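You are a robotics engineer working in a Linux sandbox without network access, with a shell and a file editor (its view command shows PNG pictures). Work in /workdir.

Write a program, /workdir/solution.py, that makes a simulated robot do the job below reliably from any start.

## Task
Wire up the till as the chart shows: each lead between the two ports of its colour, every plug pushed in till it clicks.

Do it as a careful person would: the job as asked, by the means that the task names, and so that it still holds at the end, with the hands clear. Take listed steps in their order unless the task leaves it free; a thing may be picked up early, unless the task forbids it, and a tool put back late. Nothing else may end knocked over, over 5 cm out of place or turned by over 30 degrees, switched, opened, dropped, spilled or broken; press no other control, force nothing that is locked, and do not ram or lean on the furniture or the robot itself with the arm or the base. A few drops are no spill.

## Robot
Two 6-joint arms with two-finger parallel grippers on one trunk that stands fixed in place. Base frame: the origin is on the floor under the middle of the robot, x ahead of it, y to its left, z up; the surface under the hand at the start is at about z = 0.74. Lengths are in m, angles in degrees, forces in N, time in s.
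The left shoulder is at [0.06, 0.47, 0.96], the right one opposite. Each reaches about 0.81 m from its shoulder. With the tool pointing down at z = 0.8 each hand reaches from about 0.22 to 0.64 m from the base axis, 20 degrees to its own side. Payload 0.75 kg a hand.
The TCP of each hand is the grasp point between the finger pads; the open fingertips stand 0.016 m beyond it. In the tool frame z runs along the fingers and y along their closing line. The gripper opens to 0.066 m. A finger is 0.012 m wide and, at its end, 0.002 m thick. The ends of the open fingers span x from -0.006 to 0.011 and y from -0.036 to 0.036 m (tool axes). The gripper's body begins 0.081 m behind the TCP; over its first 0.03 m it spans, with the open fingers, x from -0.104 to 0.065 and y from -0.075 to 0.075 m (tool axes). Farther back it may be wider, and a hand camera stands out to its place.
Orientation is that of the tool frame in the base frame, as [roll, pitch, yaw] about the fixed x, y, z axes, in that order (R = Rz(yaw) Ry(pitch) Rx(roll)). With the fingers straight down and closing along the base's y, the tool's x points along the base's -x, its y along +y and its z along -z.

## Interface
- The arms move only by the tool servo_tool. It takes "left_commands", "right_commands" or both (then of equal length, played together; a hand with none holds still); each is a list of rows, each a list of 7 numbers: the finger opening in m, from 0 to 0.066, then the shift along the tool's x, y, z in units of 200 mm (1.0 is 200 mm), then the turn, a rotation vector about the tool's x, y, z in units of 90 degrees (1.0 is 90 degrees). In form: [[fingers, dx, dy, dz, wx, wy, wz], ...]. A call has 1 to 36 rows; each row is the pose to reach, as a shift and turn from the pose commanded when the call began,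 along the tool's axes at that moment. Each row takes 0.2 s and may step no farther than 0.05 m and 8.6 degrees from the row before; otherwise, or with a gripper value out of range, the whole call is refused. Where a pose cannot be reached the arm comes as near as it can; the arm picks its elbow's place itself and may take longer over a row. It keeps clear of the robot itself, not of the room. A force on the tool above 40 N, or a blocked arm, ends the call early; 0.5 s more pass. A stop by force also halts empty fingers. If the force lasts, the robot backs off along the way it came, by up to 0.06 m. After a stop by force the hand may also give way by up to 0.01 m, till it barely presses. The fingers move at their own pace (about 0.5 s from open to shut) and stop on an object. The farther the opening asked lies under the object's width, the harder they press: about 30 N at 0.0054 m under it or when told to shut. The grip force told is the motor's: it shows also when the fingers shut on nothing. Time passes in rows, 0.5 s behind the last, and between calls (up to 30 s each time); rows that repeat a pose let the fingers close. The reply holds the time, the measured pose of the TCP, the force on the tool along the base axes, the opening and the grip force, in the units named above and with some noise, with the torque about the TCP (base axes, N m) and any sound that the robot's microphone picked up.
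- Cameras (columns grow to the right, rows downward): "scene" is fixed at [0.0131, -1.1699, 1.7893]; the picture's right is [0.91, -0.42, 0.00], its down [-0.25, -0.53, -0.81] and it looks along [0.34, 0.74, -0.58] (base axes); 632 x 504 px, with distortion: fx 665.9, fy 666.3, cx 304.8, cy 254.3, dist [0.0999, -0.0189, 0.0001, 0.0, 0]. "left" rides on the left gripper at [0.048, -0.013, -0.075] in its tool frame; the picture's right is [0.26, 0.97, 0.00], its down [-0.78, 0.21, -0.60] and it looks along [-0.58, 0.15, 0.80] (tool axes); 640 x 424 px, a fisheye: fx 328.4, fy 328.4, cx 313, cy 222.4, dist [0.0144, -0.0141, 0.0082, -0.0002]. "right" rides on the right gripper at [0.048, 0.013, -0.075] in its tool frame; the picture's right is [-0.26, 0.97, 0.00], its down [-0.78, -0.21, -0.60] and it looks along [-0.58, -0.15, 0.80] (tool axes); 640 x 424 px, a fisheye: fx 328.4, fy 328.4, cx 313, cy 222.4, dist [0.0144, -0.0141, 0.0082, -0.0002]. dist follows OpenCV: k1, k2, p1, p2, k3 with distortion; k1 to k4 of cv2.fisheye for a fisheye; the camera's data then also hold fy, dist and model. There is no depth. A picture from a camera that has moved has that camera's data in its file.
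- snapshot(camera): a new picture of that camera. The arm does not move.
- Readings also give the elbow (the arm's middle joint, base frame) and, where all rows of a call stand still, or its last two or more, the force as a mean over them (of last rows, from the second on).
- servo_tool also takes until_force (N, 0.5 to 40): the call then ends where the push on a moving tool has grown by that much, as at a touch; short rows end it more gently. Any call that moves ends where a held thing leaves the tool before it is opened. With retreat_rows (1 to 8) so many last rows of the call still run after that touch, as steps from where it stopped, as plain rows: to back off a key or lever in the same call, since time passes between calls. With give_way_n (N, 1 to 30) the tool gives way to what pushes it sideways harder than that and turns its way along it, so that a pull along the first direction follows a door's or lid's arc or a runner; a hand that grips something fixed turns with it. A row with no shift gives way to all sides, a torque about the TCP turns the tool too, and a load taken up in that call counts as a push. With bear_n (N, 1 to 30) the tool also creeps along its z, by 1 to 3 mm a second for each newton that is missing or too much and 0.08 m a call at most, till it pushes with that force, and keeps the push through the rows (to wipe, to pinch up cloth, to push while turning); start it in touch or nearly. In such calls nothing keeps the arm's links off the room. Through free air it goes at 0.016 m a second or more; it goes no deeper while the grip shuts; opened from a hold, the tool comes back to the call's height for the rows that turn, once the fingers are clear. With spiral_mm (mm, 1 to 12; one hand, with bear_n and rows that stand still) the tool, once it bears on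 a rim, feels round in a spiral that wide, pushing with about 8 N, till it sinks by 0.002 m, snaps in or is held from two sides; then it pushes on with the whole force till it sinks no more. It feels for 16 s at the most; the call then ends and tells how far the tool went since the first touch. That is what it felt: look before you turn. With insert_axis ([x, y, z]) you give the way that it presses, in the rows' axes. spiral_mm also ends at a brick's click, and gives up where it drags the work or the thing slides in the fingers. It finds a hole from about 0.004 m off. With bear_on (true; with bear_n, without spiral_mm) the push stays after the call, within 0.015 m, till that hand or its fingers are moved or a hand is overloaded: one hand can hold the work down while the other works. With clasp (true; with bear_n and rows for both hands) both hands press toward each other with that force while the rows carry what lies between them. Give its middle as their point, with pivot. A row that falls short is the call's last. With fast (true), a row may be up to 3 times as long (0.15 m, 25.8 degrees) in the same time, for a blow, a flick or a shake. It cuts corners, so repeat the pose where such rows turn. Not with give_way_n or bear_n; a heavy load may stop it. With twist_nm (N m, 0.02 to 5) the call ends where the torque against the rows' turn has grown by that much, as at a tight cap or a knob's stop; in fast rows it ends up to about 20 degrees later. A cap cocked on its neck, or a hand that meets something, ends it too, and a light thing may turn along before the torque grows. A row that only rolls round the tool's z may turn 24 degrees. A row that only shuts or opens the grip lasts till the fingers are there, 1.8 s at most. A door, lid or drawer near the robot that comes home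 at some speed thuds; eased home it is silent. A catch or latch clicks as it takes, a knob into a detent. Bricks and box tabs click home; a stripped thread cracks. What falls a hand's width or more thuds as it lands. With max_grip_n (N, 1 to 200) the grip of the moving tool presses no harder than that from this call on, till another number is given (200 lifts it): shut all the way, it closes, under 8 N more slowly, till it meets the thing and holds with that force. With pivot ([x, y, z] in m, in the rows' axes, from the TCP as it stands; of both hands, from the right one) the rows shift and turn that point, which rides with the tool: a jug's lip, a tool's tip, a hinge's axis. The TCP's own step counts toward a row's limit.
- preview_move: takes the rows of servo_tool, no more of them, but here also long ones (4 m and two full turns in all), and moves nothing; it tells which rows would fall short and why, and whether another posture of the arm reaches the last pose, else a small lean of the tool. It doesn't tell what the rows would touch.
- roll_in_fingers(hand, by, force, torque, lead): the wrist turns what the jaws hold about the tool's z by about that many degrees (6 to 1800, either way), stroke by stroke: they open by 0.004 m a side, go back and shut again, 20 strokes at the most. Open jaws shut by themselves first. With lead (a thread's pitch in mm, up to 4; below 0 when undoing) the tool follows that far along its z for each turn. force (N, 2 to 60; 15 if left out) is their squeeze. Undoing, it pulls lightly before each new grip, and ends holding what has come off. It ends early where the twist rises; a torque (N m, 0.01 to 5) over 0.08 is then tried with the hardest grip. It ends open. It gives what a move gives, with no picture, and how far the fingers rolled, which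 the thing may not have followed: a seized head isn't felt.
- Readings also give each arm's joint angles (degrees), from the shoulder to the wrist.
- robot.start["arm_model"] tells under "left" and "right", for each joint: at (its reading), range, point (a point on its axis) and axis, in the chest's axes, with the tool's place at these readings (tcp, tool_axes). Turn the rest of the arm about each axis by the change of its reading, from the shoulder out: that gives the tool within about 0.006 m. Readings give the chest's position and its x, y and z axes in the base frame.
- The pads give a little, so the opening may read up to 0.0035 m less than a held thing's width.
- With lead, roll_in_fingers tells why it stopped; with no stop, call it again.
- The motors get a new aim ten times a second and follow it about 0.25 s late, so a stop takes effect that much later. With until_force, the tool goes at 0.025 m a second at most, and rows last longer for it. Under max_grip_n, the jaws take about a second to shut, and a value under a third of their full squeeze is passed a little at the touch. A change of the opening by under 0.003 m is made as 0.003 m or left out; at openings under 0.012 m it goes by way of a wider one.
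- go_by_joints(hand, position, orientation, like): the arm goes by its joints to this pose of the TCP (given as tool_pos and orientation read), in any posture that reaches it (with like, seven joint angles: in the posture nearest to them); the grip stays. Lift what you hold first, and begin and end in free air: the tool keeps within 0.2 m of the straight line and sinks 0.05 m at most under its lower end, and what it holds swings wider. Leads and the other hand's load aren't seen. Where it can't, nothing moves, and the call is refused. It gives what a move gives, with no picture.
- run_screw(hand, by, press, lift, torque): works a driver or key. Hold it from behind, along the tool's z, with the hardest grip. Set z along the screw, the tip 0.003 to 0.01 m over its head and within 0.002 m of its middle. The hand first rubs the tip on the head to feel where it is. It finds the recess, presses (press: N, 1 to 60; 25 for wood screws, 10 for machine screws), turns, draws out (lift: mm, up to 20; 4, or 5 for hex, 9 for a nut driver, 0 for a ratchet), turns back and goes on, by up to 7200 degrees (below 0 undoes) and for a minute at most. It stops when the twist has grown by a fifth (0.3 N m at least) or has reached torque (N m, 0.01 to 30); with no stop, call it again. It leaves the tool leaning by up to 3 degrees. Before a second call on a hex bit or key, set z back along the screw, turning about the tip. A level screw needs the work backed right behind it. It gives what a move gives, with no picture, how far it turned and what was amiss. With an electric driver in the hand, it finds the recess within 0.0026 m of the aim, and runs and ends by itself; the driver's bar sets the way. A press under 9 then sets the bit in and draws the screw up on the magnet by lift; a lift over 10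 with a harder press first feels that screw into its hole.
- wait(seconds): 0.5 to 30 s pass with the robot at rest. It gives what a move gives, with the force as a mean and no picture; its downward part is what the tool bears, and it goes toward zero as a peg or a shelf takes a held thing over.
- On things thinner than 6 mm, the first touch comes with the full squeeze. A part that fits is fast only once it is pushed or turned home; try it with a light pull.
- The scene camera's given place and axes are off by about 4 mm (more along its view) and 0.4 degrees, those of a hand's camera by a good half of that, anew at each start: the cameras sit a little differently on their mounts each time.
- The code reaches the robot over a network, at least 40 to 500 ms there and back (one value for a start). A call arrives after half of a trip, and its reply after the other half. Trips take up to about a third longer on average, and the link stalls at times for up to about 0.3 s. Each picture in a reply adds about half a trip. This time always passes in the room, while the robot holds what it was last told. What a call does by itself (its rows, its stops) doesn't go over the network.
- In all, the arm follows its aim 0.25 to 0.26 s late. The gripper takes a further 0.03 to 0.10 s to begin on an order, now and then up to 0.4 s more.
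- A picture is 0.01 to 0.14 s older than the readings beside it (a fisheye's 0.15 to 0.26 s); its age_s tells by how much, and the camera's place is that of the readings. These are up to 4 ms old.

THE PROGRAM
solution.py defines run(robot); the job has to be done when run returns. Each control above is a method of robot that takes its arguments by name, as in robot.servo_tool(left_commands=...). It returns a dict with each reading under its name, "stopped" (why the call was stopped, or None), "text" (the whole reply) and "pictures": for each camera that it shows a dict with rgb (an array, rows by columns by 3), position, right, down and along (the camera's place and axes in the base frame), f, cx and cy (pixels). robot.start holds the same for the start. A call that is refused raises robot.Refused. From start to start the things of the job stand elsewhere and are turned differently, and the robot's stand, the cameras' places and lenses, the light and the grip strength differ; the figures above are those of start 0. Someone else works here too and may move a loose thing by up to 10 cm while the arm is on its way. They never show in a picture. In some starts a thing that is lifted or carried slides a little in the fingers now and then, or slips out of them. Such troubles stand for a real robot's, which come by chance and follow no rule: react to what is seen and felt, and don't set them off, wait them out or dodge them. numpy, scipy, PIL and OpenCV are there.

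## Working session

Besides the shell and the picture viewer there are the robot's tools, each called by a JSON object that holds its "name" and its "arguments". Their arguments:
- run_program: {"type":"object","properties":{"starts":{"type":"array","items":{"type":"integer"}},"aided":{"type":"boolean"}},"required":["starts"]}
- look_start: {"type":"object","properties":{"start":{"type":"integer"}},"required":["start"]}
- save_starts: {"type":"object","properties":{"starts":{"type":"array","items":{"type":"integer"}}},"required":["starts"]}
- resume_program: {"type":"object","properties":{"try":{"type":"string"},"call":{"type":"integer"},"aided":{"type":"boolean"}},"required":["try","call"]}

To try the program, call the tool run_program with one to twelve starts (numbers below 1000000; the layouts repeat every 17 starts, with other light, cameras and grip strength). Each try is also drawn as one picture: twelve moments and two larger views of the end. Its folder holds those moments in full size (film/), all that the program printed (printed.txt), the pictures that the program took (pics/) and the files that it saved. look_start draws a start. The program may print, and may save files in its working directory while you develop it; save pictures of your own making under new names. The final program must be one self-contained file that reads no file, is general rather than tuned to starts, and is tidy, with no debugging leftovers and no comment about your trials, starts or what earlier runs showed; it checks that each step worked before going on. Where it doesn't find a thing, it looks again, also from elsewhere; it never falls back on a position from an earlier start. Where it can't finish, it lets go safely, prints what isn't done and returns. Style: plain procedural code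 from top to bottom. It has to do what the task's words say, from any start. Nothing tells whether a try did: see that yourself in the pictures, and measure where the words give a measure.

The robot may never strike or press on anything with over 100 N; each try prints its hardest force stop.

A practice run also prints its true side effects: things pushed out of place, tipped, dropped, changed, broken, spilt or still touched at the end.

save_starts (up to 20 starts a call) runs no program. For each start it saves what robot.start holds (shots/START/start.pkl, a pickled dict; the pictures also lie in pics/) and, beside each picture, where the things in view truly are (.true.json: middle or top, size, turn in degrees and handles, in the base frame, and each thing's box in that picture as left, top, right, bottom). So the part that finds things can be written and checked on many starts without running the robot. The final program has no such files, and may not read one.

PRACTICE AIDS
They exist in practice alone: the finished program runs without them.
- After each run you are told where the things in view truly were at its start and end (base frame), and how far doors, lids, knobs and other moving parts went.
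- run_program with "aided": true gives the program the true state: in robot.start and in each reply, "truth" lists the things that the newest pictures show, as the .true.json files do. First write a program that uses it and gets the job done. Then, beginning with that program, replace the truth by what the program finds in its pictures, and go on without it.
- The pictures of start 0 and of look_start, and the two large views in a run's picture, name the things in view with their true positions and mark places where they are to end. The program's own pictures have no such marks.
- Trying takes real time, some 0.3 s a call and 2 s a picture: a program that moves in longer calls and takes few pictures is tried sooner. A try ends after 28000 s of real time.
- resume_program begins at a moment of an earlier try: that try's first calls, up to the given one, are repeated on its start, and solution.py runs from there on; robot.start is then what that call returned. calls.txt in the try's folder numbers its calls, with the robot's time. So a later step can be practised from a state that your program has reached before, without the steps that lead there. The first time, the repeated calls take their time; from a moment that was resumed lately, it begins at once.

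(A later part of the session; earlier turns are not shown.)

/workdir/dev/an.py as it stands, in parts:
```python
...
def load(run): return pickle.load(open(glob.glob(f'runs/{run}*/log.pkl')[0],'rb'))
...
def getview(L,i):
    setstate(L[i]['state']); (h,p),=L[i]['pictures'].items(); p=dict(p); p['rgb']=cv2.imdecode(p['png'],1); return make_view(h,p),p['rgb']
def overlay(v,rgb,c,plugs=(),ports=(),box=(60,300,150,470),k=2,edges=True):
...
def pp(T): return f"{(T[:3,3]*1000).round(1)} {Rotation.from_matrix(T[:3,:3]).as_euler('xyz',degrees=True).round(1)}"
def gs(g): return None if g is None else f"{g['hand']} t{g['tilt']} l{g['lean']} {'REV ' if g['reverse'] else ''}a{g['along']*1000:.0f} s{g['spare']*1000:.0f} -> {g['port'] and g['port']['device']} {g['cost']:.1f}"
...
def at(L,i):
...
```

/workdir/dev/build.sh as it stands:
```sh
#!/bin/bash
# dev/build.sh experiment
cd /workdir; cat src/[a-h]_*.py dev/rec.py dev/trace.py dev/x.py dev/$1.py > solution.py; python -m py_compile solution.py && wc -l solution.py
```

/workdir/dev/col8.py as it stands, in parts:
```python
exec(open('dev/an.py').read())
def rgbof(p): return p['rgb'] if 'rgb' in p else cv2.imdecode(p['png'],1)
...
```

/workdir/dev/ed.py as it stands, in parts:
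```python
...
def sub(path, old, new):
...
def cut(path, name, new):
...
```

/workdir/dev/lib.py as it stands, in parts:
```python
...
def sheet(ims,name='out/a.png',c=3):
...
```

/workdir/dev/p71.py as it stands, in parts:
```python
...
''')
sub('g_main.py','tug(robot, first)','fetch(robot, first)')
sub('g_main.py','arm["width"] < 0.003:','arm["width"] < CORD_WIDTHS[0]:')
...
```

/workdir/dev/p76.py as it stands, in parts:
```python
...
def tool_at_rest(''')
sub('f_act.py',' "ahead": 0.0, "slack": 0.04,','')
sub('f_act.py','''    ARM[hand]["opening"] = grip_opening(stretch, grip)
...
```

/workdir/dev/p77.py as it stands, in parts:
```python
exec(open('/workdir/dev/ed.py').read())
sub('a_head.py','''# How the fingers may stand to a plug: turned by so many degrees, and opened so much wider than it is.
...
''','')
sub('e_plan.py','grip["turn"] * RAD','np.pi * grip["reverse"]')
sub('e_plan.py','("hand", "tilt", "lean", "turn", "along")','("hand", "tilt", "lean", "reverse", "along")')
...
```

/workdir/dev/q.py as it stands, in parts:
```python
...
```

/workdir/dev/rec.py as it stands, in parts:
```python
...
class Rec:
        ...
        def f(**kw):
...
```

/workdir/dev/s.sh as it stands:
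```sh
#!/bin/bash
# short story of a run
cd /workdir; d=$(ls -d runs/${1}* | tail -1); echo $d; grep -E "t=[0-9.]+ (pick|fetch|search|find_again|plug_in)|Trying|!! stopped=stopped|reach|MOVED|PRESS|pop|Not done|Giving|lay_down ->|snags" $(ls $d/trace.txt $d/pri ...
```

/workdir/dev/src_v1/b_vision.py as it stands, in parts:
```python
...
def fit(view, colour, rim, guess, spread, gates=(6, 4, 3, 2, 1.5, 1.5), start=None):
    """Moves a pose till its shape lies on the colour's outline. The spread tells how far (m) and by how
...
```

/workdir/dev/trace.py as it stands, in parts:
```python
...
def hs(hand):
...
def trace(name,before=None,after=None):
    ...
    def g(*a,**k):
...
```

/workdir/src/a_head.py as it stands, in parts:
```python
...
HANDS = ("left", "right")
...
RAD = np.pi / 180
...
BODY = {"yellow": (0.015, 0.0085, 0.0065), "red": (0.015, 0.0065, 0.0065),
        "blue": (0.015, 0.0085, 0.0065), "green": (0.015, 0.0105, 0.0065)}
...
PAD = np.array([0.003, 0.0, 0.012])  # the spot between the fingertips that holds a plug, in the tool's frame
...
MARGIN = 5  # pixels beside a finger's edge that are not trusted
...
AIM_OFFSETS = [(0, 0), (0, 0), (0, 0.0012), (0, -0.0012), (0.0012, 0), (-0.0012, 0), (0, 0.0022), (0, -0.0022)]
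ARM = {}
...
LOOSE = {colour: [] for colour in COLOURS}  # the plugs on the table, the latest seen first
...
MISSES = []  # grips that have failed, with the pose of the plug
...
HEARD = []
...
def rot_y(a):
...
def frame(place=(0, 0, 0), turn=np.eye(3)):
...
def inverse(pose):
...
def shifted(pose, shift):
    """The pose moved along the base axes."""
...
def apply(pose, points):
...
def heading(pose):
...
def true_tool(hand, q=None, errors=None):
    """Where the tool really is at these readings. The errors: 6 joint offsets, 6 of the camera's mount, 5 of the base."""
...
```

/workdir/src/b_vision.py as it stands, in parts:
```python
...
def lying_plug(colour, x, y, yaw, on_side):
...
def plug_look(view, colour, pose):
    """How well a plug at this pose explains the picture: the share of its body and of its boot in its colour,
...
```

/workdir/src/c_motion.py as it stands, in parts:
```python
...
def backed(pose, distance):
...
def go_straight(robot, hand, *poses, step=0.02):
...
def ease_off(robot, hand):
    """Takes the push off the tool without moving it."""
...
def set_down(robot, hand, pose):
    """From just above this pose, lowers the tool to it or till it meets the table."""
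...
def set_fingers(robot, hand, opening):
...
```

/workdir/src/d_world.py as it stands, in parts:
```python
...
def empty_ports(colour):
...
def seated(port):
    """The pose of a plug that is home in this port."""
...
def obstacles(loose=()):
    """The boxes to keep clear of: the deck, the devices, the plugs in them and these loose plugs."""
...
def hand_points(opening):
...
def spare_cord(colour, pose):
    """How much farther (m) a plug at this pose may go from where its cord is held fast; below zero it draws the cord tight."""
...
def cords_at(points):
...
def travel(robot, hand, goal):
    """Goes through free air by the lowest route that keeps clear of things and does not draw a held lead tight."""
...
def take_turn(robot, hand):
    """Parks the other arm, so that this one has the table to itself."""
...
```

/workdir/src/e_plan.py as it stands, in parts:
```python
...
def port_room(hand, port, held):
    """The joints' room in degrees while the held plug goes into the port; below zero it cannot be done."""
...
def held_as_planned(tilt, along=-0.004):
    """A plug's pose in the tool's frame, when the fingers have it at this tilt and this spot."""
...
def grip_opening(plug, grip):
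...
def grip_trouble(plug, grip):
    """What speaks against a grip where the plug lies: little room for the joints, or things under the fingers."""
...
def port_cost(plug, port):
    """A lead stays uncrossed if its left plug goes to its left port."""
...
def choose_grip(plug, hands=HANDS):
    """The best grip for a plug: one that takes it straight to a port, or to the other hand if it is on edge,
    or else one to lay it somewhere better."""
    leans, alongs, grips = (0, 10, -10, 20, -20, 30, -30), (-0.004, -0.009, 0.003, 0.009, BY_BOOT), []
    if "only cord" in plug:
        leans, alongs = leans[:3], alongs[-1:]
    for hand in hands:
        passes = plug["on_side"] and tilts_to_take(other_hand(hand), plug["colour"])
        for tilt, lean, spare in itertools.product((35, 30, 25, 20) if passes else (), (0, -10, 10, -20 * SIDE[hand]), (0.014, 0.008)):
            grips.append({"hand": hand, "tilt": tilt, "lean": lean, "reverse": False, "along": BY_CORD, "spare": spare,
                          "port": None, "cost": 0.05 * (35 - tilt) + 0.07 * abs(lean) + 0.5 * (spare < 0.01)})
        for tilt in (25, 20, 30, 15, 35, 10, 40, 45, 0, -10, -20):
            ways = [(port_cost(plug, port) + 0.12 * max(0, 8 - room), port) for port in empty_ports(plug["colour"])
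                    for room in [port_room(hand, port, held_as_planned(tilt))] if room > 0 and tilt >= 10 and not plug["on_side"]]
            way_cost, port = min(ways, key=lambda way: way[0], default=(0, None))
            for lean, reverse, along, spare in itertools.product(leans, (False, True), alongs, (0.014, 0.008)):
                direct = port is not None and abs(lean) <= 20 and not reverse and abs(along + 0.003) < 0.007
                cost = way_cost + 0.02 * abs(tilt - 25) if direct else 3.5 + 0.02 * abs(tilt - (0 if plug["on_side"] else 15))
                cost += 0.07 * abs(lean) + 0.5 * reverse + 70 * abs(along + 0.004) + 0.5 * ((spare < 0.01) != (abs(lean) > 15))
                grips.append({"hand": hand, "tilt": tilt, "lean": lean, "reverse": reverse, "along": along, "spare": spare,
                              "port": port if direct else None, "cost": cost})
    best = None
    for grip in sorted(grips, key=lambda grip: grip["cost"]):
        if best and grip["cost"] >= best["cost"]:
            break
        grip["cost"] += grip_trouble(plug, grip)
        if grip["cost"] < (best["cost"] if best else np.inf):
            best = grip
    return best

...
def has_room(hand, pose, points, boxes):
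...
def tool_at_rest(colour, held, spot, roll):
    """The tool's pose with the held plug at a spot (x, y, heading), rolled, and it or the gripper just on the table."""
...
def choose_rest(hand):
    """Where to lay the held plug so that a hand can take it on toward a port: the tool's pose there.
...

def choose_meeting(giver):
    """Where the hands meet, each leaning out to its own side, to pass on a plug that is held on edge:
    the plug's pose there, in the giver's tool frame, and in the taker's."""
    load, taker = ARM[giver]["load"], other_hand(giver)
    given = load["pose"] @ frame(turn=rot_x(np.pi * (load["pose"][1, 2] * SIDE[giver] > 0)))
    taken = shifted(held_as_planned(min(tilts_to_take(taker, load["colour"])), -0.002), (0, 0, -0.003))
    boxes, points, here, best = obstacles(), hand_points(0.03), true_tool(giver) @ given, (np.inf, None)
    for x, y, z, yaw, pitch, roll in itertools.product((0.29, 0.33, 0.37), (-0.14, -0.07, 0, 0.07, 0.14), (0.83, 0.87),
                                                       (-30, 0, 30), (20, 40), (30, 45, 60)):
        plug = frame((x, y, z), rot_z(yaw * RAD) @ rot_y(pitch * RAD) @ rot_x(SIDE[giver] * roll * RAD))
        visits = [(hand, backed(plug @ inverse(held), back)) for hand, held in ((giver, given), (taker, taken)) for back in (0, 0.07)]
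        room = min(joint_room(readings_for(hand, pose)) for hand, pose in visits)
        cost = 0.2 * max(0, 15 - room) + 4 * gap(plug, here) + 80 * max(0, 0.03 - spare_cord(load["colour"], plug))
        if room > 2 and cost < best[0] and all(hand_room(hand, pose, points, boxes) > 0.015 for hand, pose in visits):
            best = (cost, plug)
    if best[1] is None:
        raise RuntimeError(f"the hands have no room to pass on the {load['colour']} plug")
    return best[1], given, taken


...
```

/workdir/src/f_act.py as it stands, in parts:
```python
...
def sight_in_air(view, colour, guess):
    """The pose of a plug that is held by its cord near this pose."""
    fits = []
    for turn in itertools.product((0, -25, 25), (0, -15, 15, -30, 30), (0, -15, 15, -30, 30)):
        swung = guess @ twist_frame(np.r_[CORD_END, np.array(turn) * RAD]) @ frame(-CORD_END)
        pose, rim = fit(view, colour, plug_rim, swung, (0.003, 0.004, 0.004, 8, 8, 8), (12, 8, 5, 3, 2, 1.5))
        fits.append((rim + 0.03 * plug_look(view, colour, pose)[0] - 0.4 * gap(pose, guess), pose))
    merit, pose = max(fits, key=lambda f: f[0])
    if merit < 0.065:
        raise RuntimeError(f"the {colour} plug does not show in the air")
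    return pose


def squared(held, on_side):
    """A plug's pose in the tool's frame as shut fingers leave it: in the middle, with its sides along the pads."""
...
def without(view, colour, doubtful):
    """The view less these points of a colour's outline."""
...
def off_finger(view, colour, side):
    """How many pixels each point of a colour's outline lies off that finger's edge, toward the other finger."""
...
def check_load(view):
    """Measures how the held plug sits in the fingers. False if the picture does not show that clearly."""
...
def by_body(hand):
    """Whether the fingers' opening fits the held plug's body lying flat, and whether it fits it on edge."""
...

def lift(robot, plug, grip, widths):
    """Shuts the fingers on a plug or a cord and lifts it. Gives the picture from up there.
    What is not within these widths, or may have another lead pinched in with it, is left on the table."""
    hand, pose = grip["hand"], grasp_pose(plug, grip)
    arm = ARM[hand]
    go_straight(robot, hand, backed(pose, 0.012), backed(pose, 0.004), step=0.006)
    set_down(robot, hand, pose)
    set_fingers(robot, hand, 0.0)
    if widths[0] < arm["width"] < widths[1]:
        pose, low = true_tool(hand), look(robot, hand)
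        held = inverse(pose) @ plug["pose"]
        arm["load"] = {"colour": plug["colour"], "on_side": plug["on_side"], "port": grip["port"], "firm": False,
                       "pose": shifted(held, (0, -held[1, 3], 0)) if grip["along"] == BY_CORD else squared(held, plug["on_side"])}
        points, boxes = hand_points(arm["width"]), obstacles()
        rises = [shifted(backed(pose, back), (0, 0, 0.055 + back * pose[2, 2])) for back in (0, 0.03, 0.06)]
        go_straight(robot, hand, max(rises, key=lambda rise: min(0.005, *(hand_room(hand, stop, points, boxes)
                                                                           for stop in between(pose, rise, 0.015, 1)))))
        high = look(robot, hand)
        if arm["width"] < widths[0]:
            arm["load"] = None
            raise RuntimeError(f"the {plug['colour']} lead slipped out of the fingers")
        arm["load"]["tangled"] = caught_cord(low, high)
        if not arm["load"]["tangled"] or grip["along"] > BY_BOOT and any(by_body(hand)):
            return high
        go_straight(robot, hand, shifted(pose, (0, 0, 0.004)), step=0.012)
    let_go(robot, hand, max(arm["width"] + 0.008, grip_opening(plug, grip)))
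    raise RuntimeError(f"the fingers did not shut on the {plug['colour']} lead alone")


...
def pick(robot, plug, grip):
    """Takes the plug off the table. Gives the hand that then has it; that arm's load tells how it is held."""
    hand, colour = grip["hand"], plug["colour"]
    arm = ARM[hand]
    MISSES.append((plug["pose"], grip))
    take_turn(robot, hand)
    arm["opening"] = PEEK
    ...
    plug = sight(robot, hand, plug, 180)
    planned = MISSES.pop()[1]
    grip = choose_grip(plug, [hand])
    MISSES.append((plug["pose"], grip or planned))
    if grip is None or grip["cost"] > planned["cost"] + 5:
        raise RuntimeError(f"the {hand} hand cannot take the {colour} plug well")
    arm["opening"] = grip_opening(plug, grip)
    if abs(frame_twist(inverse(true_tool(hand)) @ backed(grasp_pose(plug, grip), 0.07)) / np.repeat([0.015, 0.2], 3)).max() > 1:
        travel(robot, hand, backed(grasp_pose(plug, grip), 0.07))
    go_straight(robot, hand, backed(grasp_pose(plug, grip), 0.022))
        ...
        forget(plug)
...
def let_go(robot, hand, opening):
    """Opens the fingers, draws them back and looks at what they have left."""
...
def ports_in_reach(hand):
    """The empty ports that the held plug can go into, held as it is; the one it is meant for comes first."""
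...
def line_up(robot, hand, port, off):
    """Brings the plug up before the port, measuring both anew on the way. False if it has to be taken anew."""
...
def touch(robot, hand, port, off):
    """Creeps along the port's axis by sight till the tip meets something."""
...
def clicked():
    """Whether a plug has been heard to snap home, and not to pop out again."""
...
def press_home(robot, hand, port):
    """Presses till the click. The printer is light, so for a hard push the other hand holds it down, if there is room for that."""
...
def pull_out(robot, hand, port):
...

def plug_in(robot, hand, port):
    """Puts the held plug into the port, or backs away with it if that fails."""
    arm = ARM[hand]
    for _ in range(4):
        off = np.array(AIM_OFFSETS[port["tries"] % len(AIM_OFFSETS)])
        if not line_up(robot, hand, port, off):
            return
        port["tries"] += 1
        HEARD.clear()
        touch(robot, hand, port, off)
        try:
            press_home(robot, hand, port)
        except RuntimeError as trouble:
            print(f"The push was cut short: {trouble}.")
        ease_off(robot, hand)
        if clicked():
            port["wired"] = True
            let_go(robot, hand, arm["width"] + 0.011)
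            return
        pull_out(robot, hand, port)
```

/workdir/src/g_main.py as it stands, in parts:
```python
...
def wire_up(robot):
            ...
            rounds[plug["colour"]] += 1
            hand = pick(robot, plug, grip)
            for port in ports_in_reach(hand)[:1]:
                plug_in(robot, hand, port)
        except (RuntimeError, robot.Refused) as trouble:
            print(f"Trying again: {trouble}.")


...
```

```bash
cd /workdir; cat > dev/m2.py <<'E'
exec(open('dev/an.py').read())
ims=[]
for a in sys.argv[1:]:
    run,i=a.split('@'); L=load(run); i=int(i)
    while not L[i]['pictures']: i+=1
    v,rgb=getview(L,i); h=v['hand']; arm=ARM[h]; ld=arm['load']; c=ld['colour']; tool=true_tool(h,v['joints']); fits=[]
    w=without(v,c,off_finger(v,c,np.sign(arm['mount'][1,3]))<MARGIN) if arm['width']<0.014 else v
    for pitch,x,z in itertools.product((0,-12,12,-25,25,-40,40),(0,-0.004,0.004),(0,0.004,-0.004)):
        slid=frame(PAD+[x,0,z],rot_y(pitch*RAD))@frame(-PAD)@squared(ld['pose'],ld['on_side'])
        pose,rim=fit(w,c,plug_rim,tool@slid,np.array([0.003,0.002,0.003,0.5,5,0.5])); b,bo,_=plug_look(w,c,pose); fits.append((rim+0.03*b+0.02*bo,rim,b,bo,pose))
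    m,rim,b,bo,pose=max(fits,key=lambda f:f[0]); P=inverse(tool)@pose
    print(a,c,'merit %.3f rim %.3f body %.2f boot %.2f'%(m,rim,b,bo),(P[:3,3]*1000).round(1),'tilt %.0f'%np.degrees(np.arctan2(P[2,0],-P[0,0])),'first %.3f'%fits[0][0])
    im=overlay(w,rgb,c,[pose],box=(70,290,220,420),k=3); cv2.putText(im,a,(5,20),0,0.7,(255,255,255),2); ims.append(im)
sheet(ims,c=3)
E
python dev/m2.py 074_start35@304 074_start38@41 074_start38@278 074_start44@285 073_start30@331 074_start44@491
```

```text
074_start35@304 red merit 0.074 rim 0.027 body 0.93 boot 0.94 [ 2.3  1.  14.6] tilt 36 first 0.073
074_start38@41 red merit 0.074 rim 0.027 body 0.92 boot 0.94 [ 1.9  0.8 16.4] tilt 44 first 0.072
074_start38@278 blue merit 0.068 rim 0.027 body 0.79 boot 0.91 [-0.3 -0.6 15.6] tilt 43 first 0.067
074_start44@285 yellow merit 0.072 rim 0.030 body 0.73 boot 0.99 [-1.3 -0.1 15.5] tilt 42 first 0.071
073_start30@331 blue merit 0.073 rim 0.032 body 0.87 boot 0.74 [ 1.3 -0.8 13.3] tilt 45 first 0.073
074_start44@491 blue merit 0.127 rim 0.080 body 0.96 boot 0.93 [ 0.3 -0.5 17.9] tilt -11 first 0.112
```

View /workdir/out/a.png

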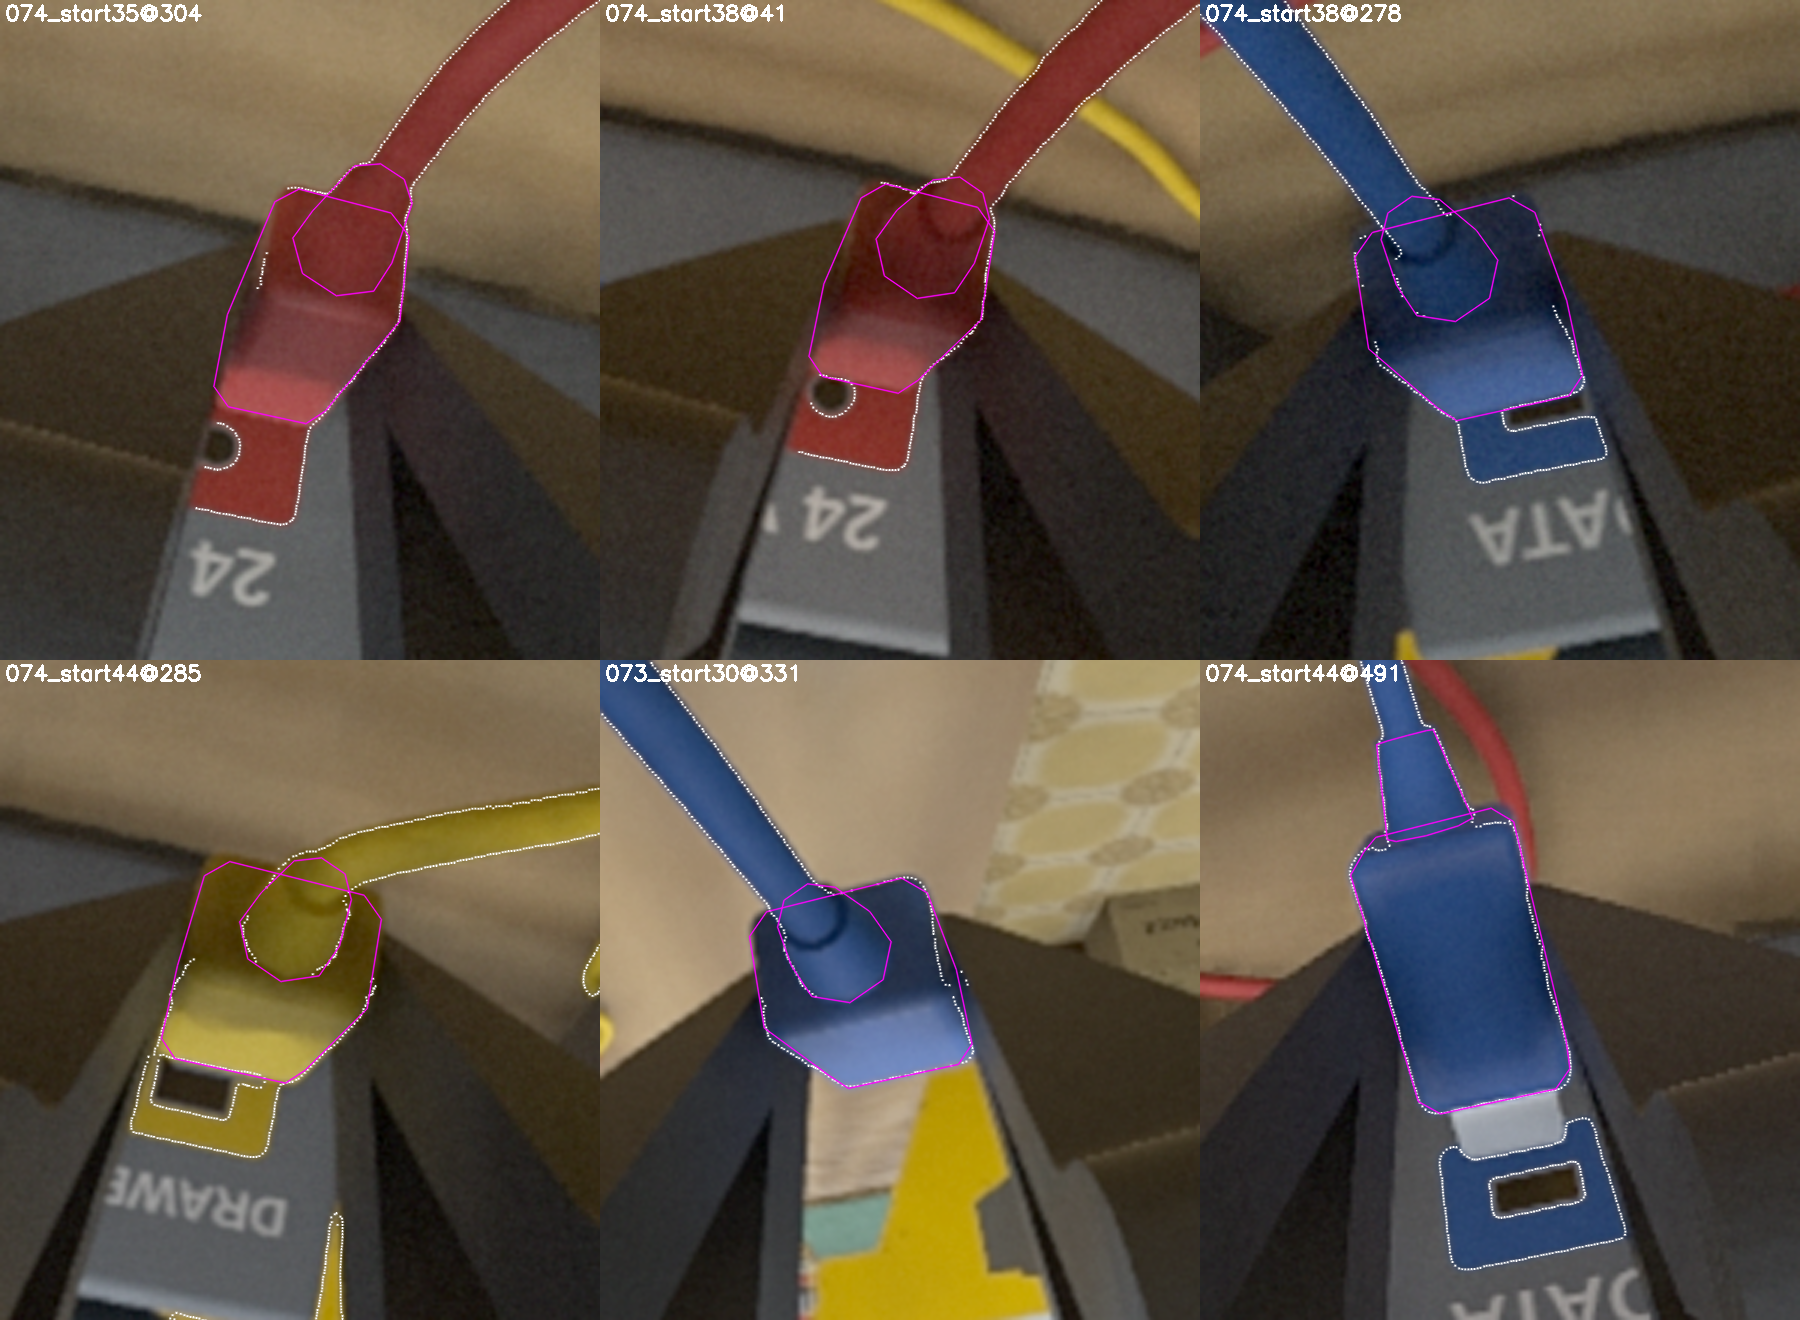

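```bash
cd /workdir; python - <<'E'
exec(open('/workdir/dev/ed.py').read())
sub('f_act.py','''    merit, pose = max(fits, key=lambda f: f[0])
    if merit > 0.075:
        load["pose"] = inverse(tool) @ pose
    return merit > 0.075
''','''    merit, pose = max(fits, key=lambda f: f[0])
    held = inverse(tool) @ pose
    clear = merit > np.interp(held[2, 0], (0.45, 0.65), (0.075, 0.062))  # a steep grip shows the plug from behind, with less rim
    if clear:
        load["pose"] = held
    return clear
''')
sub('f_act.py','''def lift(robot, plug, grip, widths):
    """Shuts the fingers on a plug or a cord and lifts it. Gives the picture from up there.
''','''def judge_load(view):
    """Notes how the plug sits in the fingers, and whether they hold it firmly and alone."""
    load = ARM[view["hand"]]["load"]
    flat, edgewise = by_body(view["hand"])
    if flat or edgewise:
        load["on_side"], load["pose"] = not flat, squared(load["pose"], not flat)
    load["firm"] = check_load(view) and (flat or edgewise) and not load["tangled"]


def lift(robot, plug, grip, widths, run_in=0.012):
    """Shuts the fingers on a plug or a cord and lifts it. Gives the picture from up there.
''')
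sub('f_act.py','backed(pose, 0.012), backed(pose, 0.004), step=0.006)','backed(pose, run_in), backed(pose, 0.004), step=0.006)')
sub('f_act.py','''    MISSES.pop()
    load = ARM[hand]["load"]
    flat, edgewise = by_body(hand)
    if flat or edgewise:
        load["on_side"], load["pose"] = not flat, squared(load["pose"], not flat)
    load["firm"] = check_load(view) and (flat or edgewise) and not load["tangled"]
    return hand
''','''    MISSES.pop()
    judge_load(view)
    return hand
''')
cut('f_act.py','lay_down','''
def lower_load(robot, hand, rest):
    go_straight(robot, hand, shifted(rest, (0, 0, 0.005)), step=0.012)
    set_down(robot, hand, shifted(rest, (0, 0, 0.001)))


def lay_down(robot, hand):
    """Lays the held plug on the table, where it is easy to take to its port."""
    arm = ARM[hand]
    take_turn(robot, hand)
    rest = choose_rest(hand)
    travel(robot, hand, shifted(rest, (0, 0, 0.045)))
    try:
        lower_load(robot, hand, rest)
    finally:
        let_go(robot, hand, max(arm["width"], 2 * BODY[arm["load"]["colour"]][1]) + 0.012)


def regrip(robot, rest, grip):
    """Sets the held plug on the table and shifts the fingers on it. They open so little that it cannot spring away."""
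    hand = grip["hand"]
    arm = ARM[hand]
    travel(robot, hand, shifted(rest, (0, 0, 0.045)))
    lower_load(robot, hand, rest)
    ease_off(robot, hand)
    colour, pose = arm["load"]["colour"], true_tool(hand) @ arm["load"]["pose"]
    plug = {"colour": colour, "on_side": False, "pose": lying_plug(colour, *pose[:2, 3], heading(pose), False)}
    arm["load"] = None
    set_fingers(robot, hand, grip_opening(plug, grip))
    judge_load(lift(robot, plug, grip, (0.003, 2 * BODY[colour][1] + 0.005), run_in=0.005))
''')
cut('f_act.py','plug_in','''
def plug_in(robot, hand, port):
    """Puts the held plug into the port, or backs away with it if that fails."""
    off = np.array(AIM_OFFSETS[port["tries"] % len(AIM_OFFSETS)])
    if not line_up(robot, hand, port, off):
        return
    port["tries"] += 1
    HEARD.clear()
    touch(robot, hand, port, off)
    try:
        press_home(robot, hand, port)
    except RuntimeError as trouble:
        print(f"The push was cut short: {trouble}.")
    ease_off(robot, hand)
    if clicked():
        port["wired"] = True
        let_go(robot, hand, ARM[hand]["width"] + 0.011)
    else:
        pull_out(robot, hand, port)


def deliver(robot, hand):
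    """Takes the held plug to a port, with a better grip first if it needs one."""
    for _ in range(5):
        if not ARM[hand]["load"]:
            return
        if ports := ports_in_reach(hand):
            plug_in(robot, hand, ports[0])
        elif by_body(hand)[0] and (way := choose_regrip(hand)):
            regrip(robot, *way)
        else:
            return
''')
sub('g_main.py','''            hand = pick(robot, plug, grip)
            for port in ports_in_reach(hand)[:1]:
                plug_in(robot, hand, port)
''','''            deliver(robot, pick(robot, plug, grip))
''')
sub('e_plan.py','''def choose_meeting(giver):''','''def choose_regrip(hand):
    """The tool's pose to set the held plug down near by, and a grip on it there that takes it to a port. None if there is none."""
    load = ARM[hand]["load"]
    colour, here = load["colour"], true_tool(hand) @ load["pose"]
    if load["tangled"] or load["pose"][0, 0] > -0.5:
        return None
    ports = [port for port in empty_ports(colour) if port is load["port"] or spare_cord(colour, seated(port)) > 0]
    ways = [(0.04 * abs(tilt - 25) + 0.12 * max(0, 8 - room) + (port is not load["port"]), tilt, port)
            for tilt, port in itertools.product(range(15, 46, 5), ports)
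            for room in [port_room(hand, port, held_as_planned(tilt))] if room > 0]
    steps, choices = np.arange(-0.09, 0.091, 0.015), []
    for x, y, swerve in itertools.product(steps, steps, (0, -0.35, 0.35, -0.8, 0.8)):
        pose = lying_plug(colour, *here[:2, 3] + [x, y], heading(here) + swerve, False)
        under = cords_at(apply(pose, np.array([*itertools.product(np.linspace(-0.016, 0.026, 8), (-0.007, 0, 0.007), [0])])))
        cost = 15 * np.hypot(x, y) + abs(swerve) + min(4, 20 * np.mean(under > 0)) + 80 * max(0, -spare_cord(colour, pose))
        choices += [(cost + way[0], pose, *way[1:]) for way in sorted(ways, key=lambda way: way[0])[:3]]
    boxes, points, best = obstacles([p for plugs in LOOSE.values() for p in plugs]), hand_points(0.024), (8.0, None)
    for cost, pose, tilt, port in sorted(choices, key=lambda choice: choice[0]):
        if cost >= best[0]:
            break
        grip = {"hand": hand, "tilt": tilt, "lean": 0, "reverse": False, "along": -0.004, "spare": 0.004, "port": port}
        cost += grip_trouble({"colour": colour, "on_side": False, "pose": pose}, grip)
        rest = tool_at_rest(colour, load["pose"], (*pose[:2, 3], heading(pose)), 0)
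        if cost < best[0] and all(has_room(hand, shifted(rest, (0, 0, up)), points, boxes) for up in (0, 0.025, 0.05)):
            best = (cost, (rest, grip))
    return best[1]


def choose_meeting(giver):''')
sub('e_plan.py','''        for tilt in (25, 20, 30, 15, 35, 10, 40, 45, 0, -10, -20):
            ways = [(port_cost(plug, port) + 0.12 * max(0, 8 - room), port) for port in empty_ports(plug["colour"])
                    for room in [port_room(hand, port, held_as_planned(tilt))] if room > 0 and tilt >= 10 and not plug["on_side"]]
            way_cost, port = min(ways, key=lambda way: way[0], default=(0, None))
            for lean, reverse, along, spare in itertools.product(leans, (False, True), alongs, (0.014, 0.008)):
                direct = port is not None and abs(lean) <= 20 and not reverse and abs(along + 0.003) < 0.007
                cost = way_cost + 0.02 * abs(tilt - 25) if direct else 3.5 + 0.02 * abs(tilt - (0 if plug["on_side"] else 15))
                cost += 0.07 * abs(lean) + 0.5 * reverse + 70 * abs(along + 0.004) + 0.5 * ((spare < 0.01) != (abs(lean) > 15))
                grips.append({"hand": hand, "tilt": tilt, "lean": lean, "reverse": reverse, "along": along, "spare": spare,
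                              "port": port if direct else None, "cost": cost})
''','''        ways = [(port_cost(plug, port) + 0.12 * max(0, 8 - room) + 0.02 * abs(tilt - 25), tilt, port)
                for tilt, port in itertools.product(range(15, 46, 5), empty_ports(plug["colour"]))
                for room in [port_room(hand, port, held_as_planned(tilt))] if room > 0 and not plug["on_side"]]
        for tilt in (25, 20, 30, 15, 35, 10, 40, 45, 0, -10, -20):
            way_cost, port = min(((cost + (other != tilt) * (1.5 + 0.02 * abs(tilt - other)), port) for cost, other, port in ways),
                                 key=lambda way: way[0], default=(0, None))
            for lean, reverse, along, spare in itertools.product(leans, (False, True), alongs, (0.014, 0.008)):
                direct = port is not None and abs(lean) <= 20 and not reverse and abs(along + 0.003) < 0.007
                cost = way_cost if direct else 4 + 0.02 * abs(tilt - (0 if plug["on_side"] else 15))
                cost += 0.07 * abs(lean) + 0.5 * reverse + 70 * abs(along + 0.004) + 0.5 * ((spare < 0.01) != (abs(lean) > 15))
                grips.append({"hand": hand, "tilt": tilt, "lean": lean, "reverse": reverse, "along": along, "spare": spare,
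                              "port": port if direct else None, "cost": cost})
''')
sub('e_plan.py','''    """The best grip for a plug: one that takes it straight to a port, or to the other hand if it is on edge,
    or else one to lay it somewhere better."""''','''    """The best grip for a plug: one that takes it to a port, best without a regrip, or to the other hand if it is on edge,
    or else one to lay it somewhere better."""''')
E
cat >> dev/q.py <<'E'
trace('regrip',lambda r,rest,g:hs(g['hand'])+' at '+pp(rest@ARM[g['hand']]['load']['pose'])+' '+gs(dict(g,cost=0)),lambda x,r,rest,g:hs(g['hand']))
E
sed -i 's/(pick|fetch|search|find_again|plug_in)/(pick|fetch|search|find_again|plug_in|regrip)/; s/lay_down ->|snags/lay_down ->|regrip ->|snags/' dev/s.sh
cat > dev/t80.py <<'E'
exec(open('dev/an.py').read())
for a in sys.argv[1:]:
    run,i=a.split('@'); L=load(run); i=int(i); at(L,i+1)
    for h in HANDS:
        ld=ARM[h]['load']
        if ld:
            t=time.time(); w=choose_regrip(h); print(a,h,ld['colour'],pp(true_tool(h)@ld['pose']),'->',w and (pp(w[0]@ld['pose']),gs(dict(w[1],cost=0))),'%.1fs'%(time.time()-t))
E
python dev/t80.py 074_start34@38 074_start34@58 074_start37@41 073_start19@202 073_start32@224 073_start33@37 073_start33@56 073_start33@611 073_start33@629 074_start44@55 074_start44@197 074_start44@491 074_start35@42 074_start38@178 074_start39@294 074_start39@313
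```

```text
074_start34@38 left yellow [458.8  80.9 795.7] [  20.6   -9.1 -107.9] -> ('[383.8 125.9 747. ] [   0.     0.  -107.9]', 'left t25 l0 a-4 s4 -> cash drawer 0.0') 0.2s
074_start34@58 left yellow [414.   99.6 803.6] [   0.9   -0.2 -103.7] -> ('[399.  114.6 747. ] [   0.     0.  -103.7]', 'left t25 l0 a-4 s4 -> cash drawer 0.0') 0.1s
074_start37@41 left yellow [391.8 230.2 792.3] [-0.3 -6.3  0.2] -> ('[361.8 230.2 747. ] [-0.   0.   0.2]', 'left t25 l0 a-4 s4 -> cash drawer 0.0') 0.1s
073_start19@202 left yellow [380.1 -29.8 802. ] [  0.2  -2.3 -67.4] -> ('[380.1 -29.8 747. ] [  0.    0.  -21.5]', 'left t25 l0 a-4 s4 -> cash drawer 0.0') 0.2s
073_start32@224 right red [271.3  18.6 801.6] [ -0.3  -0.4 -77.7] -> ('[286.3 -26.4 747.1] [  0.    0.  -77.7]', 'right t20 l0 a-4 s4 -> till 0.0') 0.1s
073_start33@37 right green [478.8 -55.  801.4] [-22.1 -12.5  99.4] -> ('[418.8 -10.  747. ] [-0.   0.  99.4]', 'right t25 l0 a-4 s4 -> scale 0.0') 0.3s
073_start33@56 left yellow [500.6 203.1 792.7] [ 19.4  -0.3 -96.5] -> ('[440.6 233.1 747. ] [  0.    0.  -76.4]', 'left t25 l0 a-4 s4 -> cash drawer 0.0') 0.8s
073_start33@611 left yellow [462.6 179.7 790.9] [ 0.1 -2.4  1.8] -> ('[477.6 224.7 747. ] [-0.   0.   1.8]', 'left t25 l0 a-4 s4 -> printer 0.0') 0.3s
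073_start33@629 left yellow [366.1 307.2 800.1] [  0.6  -0.2 -29.5] -> ('[456.1 307.2 747. ] [  0.    0.  -49.6]', 'left t25 l0 a-4 s4 -> printer 0.0') 0.1s
074_start44@55 right yellow [ 443.1 -100.2  800.4] [  -1.9   -1.6 -117.5] -> ('[ 428.1 -130.2  747. ] [  0.    0.  -71.6]', 'right t30 l0 a-4 s4 -> printer 0.0') 0.4s
074_start44@197 left yellow [377.   12.8 799.6] [  -0.1   -0.9 -102. ] -> ('[362.   12.8 747. ] [   0.    0. -102.]', 'left t35 l0 a-4 s4 -> printer 0.0') 0.1s
074_start44@491 right blue [ 459.4 -103.3  784.6] [  1.  -21.   -2.3] -> ('[ 444.4 -103.3  747. ] [-0.   0.  -2.3]', 'right t25 l0 a-4 s4 -> printer 0.0') 0.1s
074_start35@42 right green [ 443.7 -307.9  789.9] [ 0.  -2.8  2.8] -> ('[ 473.7 -307.9  747. ] [0.  0.  2.8]', 'right t15 l0 a-4 s4 -> scale 0.0') 0.1s
074_start38@178 right red [322.5  34.6 810.4] [  -9.9    1.2 -140.6] -> ('[277.5 -10.4 747. ] [   0.     0.  -160.6]', 'right t20 l0 a-4 s4 -> till 0.0') 0.3s
074_start39@294 left yellow [463.2  10.4 799. ] [  20.7   -4.9 -114. ] -> ('[433.2  40.4 747. ] [   0.    0. -114.]', 'left t25 l0 a-4 s4 -> cash drawer 0.0') 0.1s
074_start39@313 left red [283.8 108.1 801.2] [   0.9   -0.4 -135. ] -> None 0.0s
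```

```bash
cd /workdir; dev/build.sh q
```

```text
1964 solution.py
```

{"name": "run_program", "arguments": {"starts": [34,37,39,33], "aided": true}}

```text
start 34: the program ran to its end; ended at 1103 s after 501 calls; force stops 1, the hardest at 46 N; side effects: none; picture: runs/079_start34/film.png
truly, at the start (base frame, m): yellow lead middle [0.451, 0.235, 0.743]; yellow plug middle [0.405, 0.1, 0.746], turned 164.0 degrees; yellow plug middle [0.451, 0.087, 0.746], turned 164.0 degrees; red lead middle [0.376, 0.342, 0.743]; red plug middle [0.338, 0.202, 0.746], turned 174.0 degrees; red plug middle [0.386, 0.197, 0.746], turned 174.0 degrees; blue lead middle [0.28, -0.233, 0.743]; blue plug middle [0.259, -0.089, 0.746], turned -1.0 degrees; blue plug middle [0.307, -0.09, 0.746], turned -1.0 degrees; green lead middle [0.364, -0.125, 0.743]; green plug middle [0.276, -0.01, 0.746], turned 26.0 degrees; green plug middle [0.319, 0.011, 0.746], turned 26.0 degrees; receipt printer middle [0.582, 0.152, 0.807], turned -90.0 degrees; till computer middle [0.619, -0.083, 0.868], turned -90.0 degrees; counter scale middle [0.572, -0.368, 0.788], turned -115.0 degrees; cash drawer middle [0.638, 0.382, 0.785], turned -91.0 degrees
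truly, at the end (base frame, m): yellow lead middle [0.363, 0.207, 0.757]; yellow plug middle [0.456, 0.229, 0.785], turned -97.0 degrees; yellow plug middle [0.481, 0.298, 0.785], turned -89.0 degrees; red lead middle [0.386, 0.085, 0.768]; red plug middle [0.403, 0.129, 0.746], turned -74.0 degrees; red plug middle [0.503, -0.084, 0.785], turned -52.0 degrees; blue lead middle [0.34, 0.034, 0.757]; blue plug middle [0.439, 0.13, 0.784], turned -96.0 degrees; blue plug middle [0.503, -0.014, 0.784], turned -91.0 degrees; green lead middle [0.385, -0.241, 0.758]; green plug middle [0.503, -0.156, 0.784], turned -85.0 degrees; green plug middle [0.49, -0.268, 0.785], turned -117.0 degrees; counter scale middle [0.572, -0.368, 0.788], turned -115.0 degrees; cash drawer middle [0.638, 0.382, 0.785], turned -91.0 degrees
[1, 1, 1, 1, 1, 1, 1, 1] retries 9 presses 8 False

start 37: the program ran to its end; ended at 866 s after 377 calls; force stops 0; side effects: none; picture: runs/079_start37/film.png
truly, at the start (base frame, m): yellow lead middle [0.423, 0.2, 0.743]; yellow plug middle [0.371, 0.068, 0.746], turned 158.0 degrees; yellow plug middle [0.416, 0.05, 0.746], turned 158.0 degrees; red lead middle [0.299, 0.12, 0.743]; red plug middle [0.28, -0.024, 0.746], turned -178.0 degrees; red plug middle [0.328, -0.022, 0.746], turned -178.0 degrees; blue lead middle [0.264, -0.337, 0.743]; blue plug middle [0.281, -0.193, 0.746], turned -16.0 degrees; blue plug middle [0.327, -0.207, 0.746], turned -16.0 degrees; green lead middle [0.377, -0.237, 0.743]; green plug middle [0.304, -0.111, 0.746], turned 18.0 degrees; green plug middle [0.35, -0.096, 0.746], turned 18.0 degrees; till computer middle [0.599, -0.146, 0.868], turned -88.0 degrees; receipt printer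 middle [0.562, 0.085, 0.807], turned -90.0 degrees
truly, at the end (base frame, m): yellow lead middle [0.314, 0.157, 0.76]; yellow plug middle [0.458, 0.133, 0.785], turned -90.0 degrees; yellow plug middle [0.446, 0.233, 0.785], turned -86.0 degrees; red lead middle [0.341, -0.041, 0.758]; red plug middle [0.483, -0.149, 0.784], turned -89.0 degrees; red plug middle [0.456, 0.082, 0.784], turned -88.0 degrees; blue lead middle [0.331, -0.039, 0.759]; blue plug middle [0.456, 0.033, 0.784], turned -91.0 degrees; blue plug middle [0.48, -0.079, 0.784], turned -89.0 degrees; green lead middle [0.387, -0.327, 0.759]; green plug middle [0.485, -0.221, 0.785], turned -84.0 degrees; green plug middle [0.508, -0.333, 0.784], turned -93.0 degrees; cash drawer middle [0.599, 0.325, 0.785], turned -88.0 degrees; counter scale middle [0.622, -0.393, 0.788], turned -92.0 degrees
[1, 1, 1, 1, 1, 1, 1, 1] retries 2 presses 10 False

start 39: the program ran to its end; ended at 1089 s after 442 calls; force stops 0; side effects: none; picture: runs/079_start39/film.png
truly, at the start (base frame, m): yellow lead middle [0.535, 0.137, 0.743]; yellow plug middle [0.457, 0.013, 0.746], turned 157.0 degrees; yellow plug middle [0.501, -0.006, 0.746], turned 157.0 degrees; red lead middle [0.39, 0.244, 0.743]; red plug middle [0.307, 0.126, 0.746], turned 154.0 degrees; red plug middle [0.35, 0.105, 0.746], turned 154.0 degrees; blue lead middle [0.299, -0.19, 0.743]; blue plug middle [0.271, -0.048, 0.746], turned 1.0 degrees; blue plug middle [0.319, -0.047, 0.746], turned 1.0 degrees; green lead middle [0.456, -0.304, 0.743]; green plug middle [0.403, -0.169, 0.746], turned 12.0 degrees; green plug middle [0.45, -0.159, 0.746], turned 12.0 degrees; receipt printer middle [0.63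, 0.04, 0.808], turned -90.0 degrees; till computer middle [0.618, -0.191, 0.868], turned -94.0 degrees; cash drawer middle [0.718, 0.288, 0.785], turned -84.0 degrees
truly, at the end (base frame, m): yellow lead middle [0.522, 0.17, 0.754]; yellow plug middle [0.532, 0.096, 0.785], turned -90.0 degrees; yellow plug middle [0.572, 0.188, 0.786], turned -85.0 degrees; red lead middle [0.386, -0.054, 0.762]; red plug middle [0.502, -0.183, 0.786], turned -94.0 degrees; red plug middle [0.528, 0.046, 0.785], turned -92.0 degrees; blue lead middle [0.378, -0.05, 0.758]; blue plug middle [0.526, -0.004, 0.784], turned -90.0 degrees; blue plug middle [0.507, -0.113, 0.784], turned -95.0 degrees; green lead middle [0.359, -0.321, 0.76]; green plug middle [0.497, -0.253, 0.785], turned -92.0 degrees; green plug middle [0.495, -0.391, 0.785], turned -92.0 degrees; counter scale middle [0.612, -0.446, 0.788], turned -89.0 degrees
[1, 1, 1, 1, 1, 1, 1, 1] retries 1 presses 10 False

start 33: the program ran to its end; ended at 1988 s after 901 calls; force stops 3, the hardest at 51 N; side effects: till printer was pushed out of place; till printer is still touched; picture: runs/079_start33/film.png
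truly, at the start (base frame, m): yellow lead middle [0.497, 0.332, 0.743]; yellow plug middle [0.452, 0.193, 0.746], turned 171.0 degrees; yellow plug middle [0.499, 0.185, 0.746], turned 171.0 degrees; red lead middle [0.375, 0.198, 0.743]; red plug middle [0.309, 0.068, 0.746], turned 163.0 degrees; red plug middle [0.355, 0.054, 0.746], turned 163.0 degrees; blue lead middle [0.286, -0.167, 0.743]; blue plug middle [0.32, -0.027, 0.746], turned -23.0 degrees; blue plug middle [0.364, -0.046, 0.746], turned -23.0 degrees; green lead middle [0.457, -0.207, 0.743]; green plug middle [0.425, -0.065, 0.746], turned 3.0 degrees; green plug middle [0.473, -0.063, 0.746], turned 3.0 degrees; cash drawer middle [0.653, 0.378, 0.785], turned -86.0 degrees; receipt printer middle [0.632, 0.141, 0.807], turned -87.0 degrees; till computer middle [0.61, -0.089, 0.868], turned -92.0 degrees; counter scale middle [0.618, -0.345, 0.788], turned -91.0 degrees
truly, at the end (base frame, m): yellow lead middle [0.425, 0.328, 0.751]; yellow plug middle [0.516, 0.272, 0.785], turned -82.0 degrees; yellow plug middle [0.359, 0.224, 0.746], turned -168.0 degrees; red lead middle [0.358, 0.071, 0.765]; red plug middle [0.391, 0.196, 0.784], turned -155.0 degrees; red plug middle [0.494, -0.086, 0.785], turned -93.0 degrees; blue lead middle [0.315, 0.072, 0.76]; blue plug middle [0.345, 0.176, 0.784], turned -154.0 degrees; blue plug middle [0.496, -0.016, 0.784], turned -92.0 degrees; green lead middle [0.363, -0.225, 0.76]; green plug middle [0.492, -0.156, 0.785], turned -90.0 degrees; green plug middle [0.509, -0.285, 0.784], turned -94.0 degrees; receipt printer middle [0.434, 0.098, 0.807], turned -157.0 degrees; till computer middle [0.61, -0.089, 0.868], turned -92.0 degrees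; cash drawer middle [0.655, 0.381, 0.785], turned -80.0 degrees; counter scale middle [0.624, -0.345, 0.788], turned -92.0 degrees
[1, 0, 1, 1, 1, 1, 1, 1] retries 9 presses 11 True
```

```bash
cd /workdir; ls; wc -l src/*; cat dev/s.sh; ls runs | tail -12
```

```text
__pycache__
dev
out
pics
runs
shots
solution.py
src
src_bak_033
src_bak_044
src_bak_045
src_bak_064
src_bak_070
src_bak_073
start0
  237 src/a_head.py
  360 src/b_vision.py
  125 src/c_motion.py
  234 src/d_world.py
  302 src/e_plan.py
  495 src/f_act.py
   80 src/g_main.py
 1833 total
#!/bin/bash
# short story of a run
cd /workdir; d=$(ls -d runs/${1}* | tail -1); echo $d; grep -E "t=[0-9.]+ (pick|fetch|search|find_again|plug_in|regrip)|Trying|!! stopped=stopped|reach|MOVED|PRESS|pop|Not done|Giving|lay_down ->|regrip ->|snags" $(ls $d/trace.txt $d/printed.txt 2>/dev/null | tail -1) | sed -E 's/ +/ /g; s/t=[0-9.]+ //; s/Trying again: /  X /; s/\[ /[/g' | awk -v a=${2:-0} -v b=${3:-9999} '{ if (match($0,/\[[0-9]+\]/)) n=substr($0,RSTART+1,RLENGTH-2)+0; if (n>=a && n<=b) print }' | cut -c1-${4:-150}
073_start32
073_start33
074_start34
074_start35
074_start37
074_start38
074_start39
074_start44
079_start33
079_start34
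079_start37
079_start39
```

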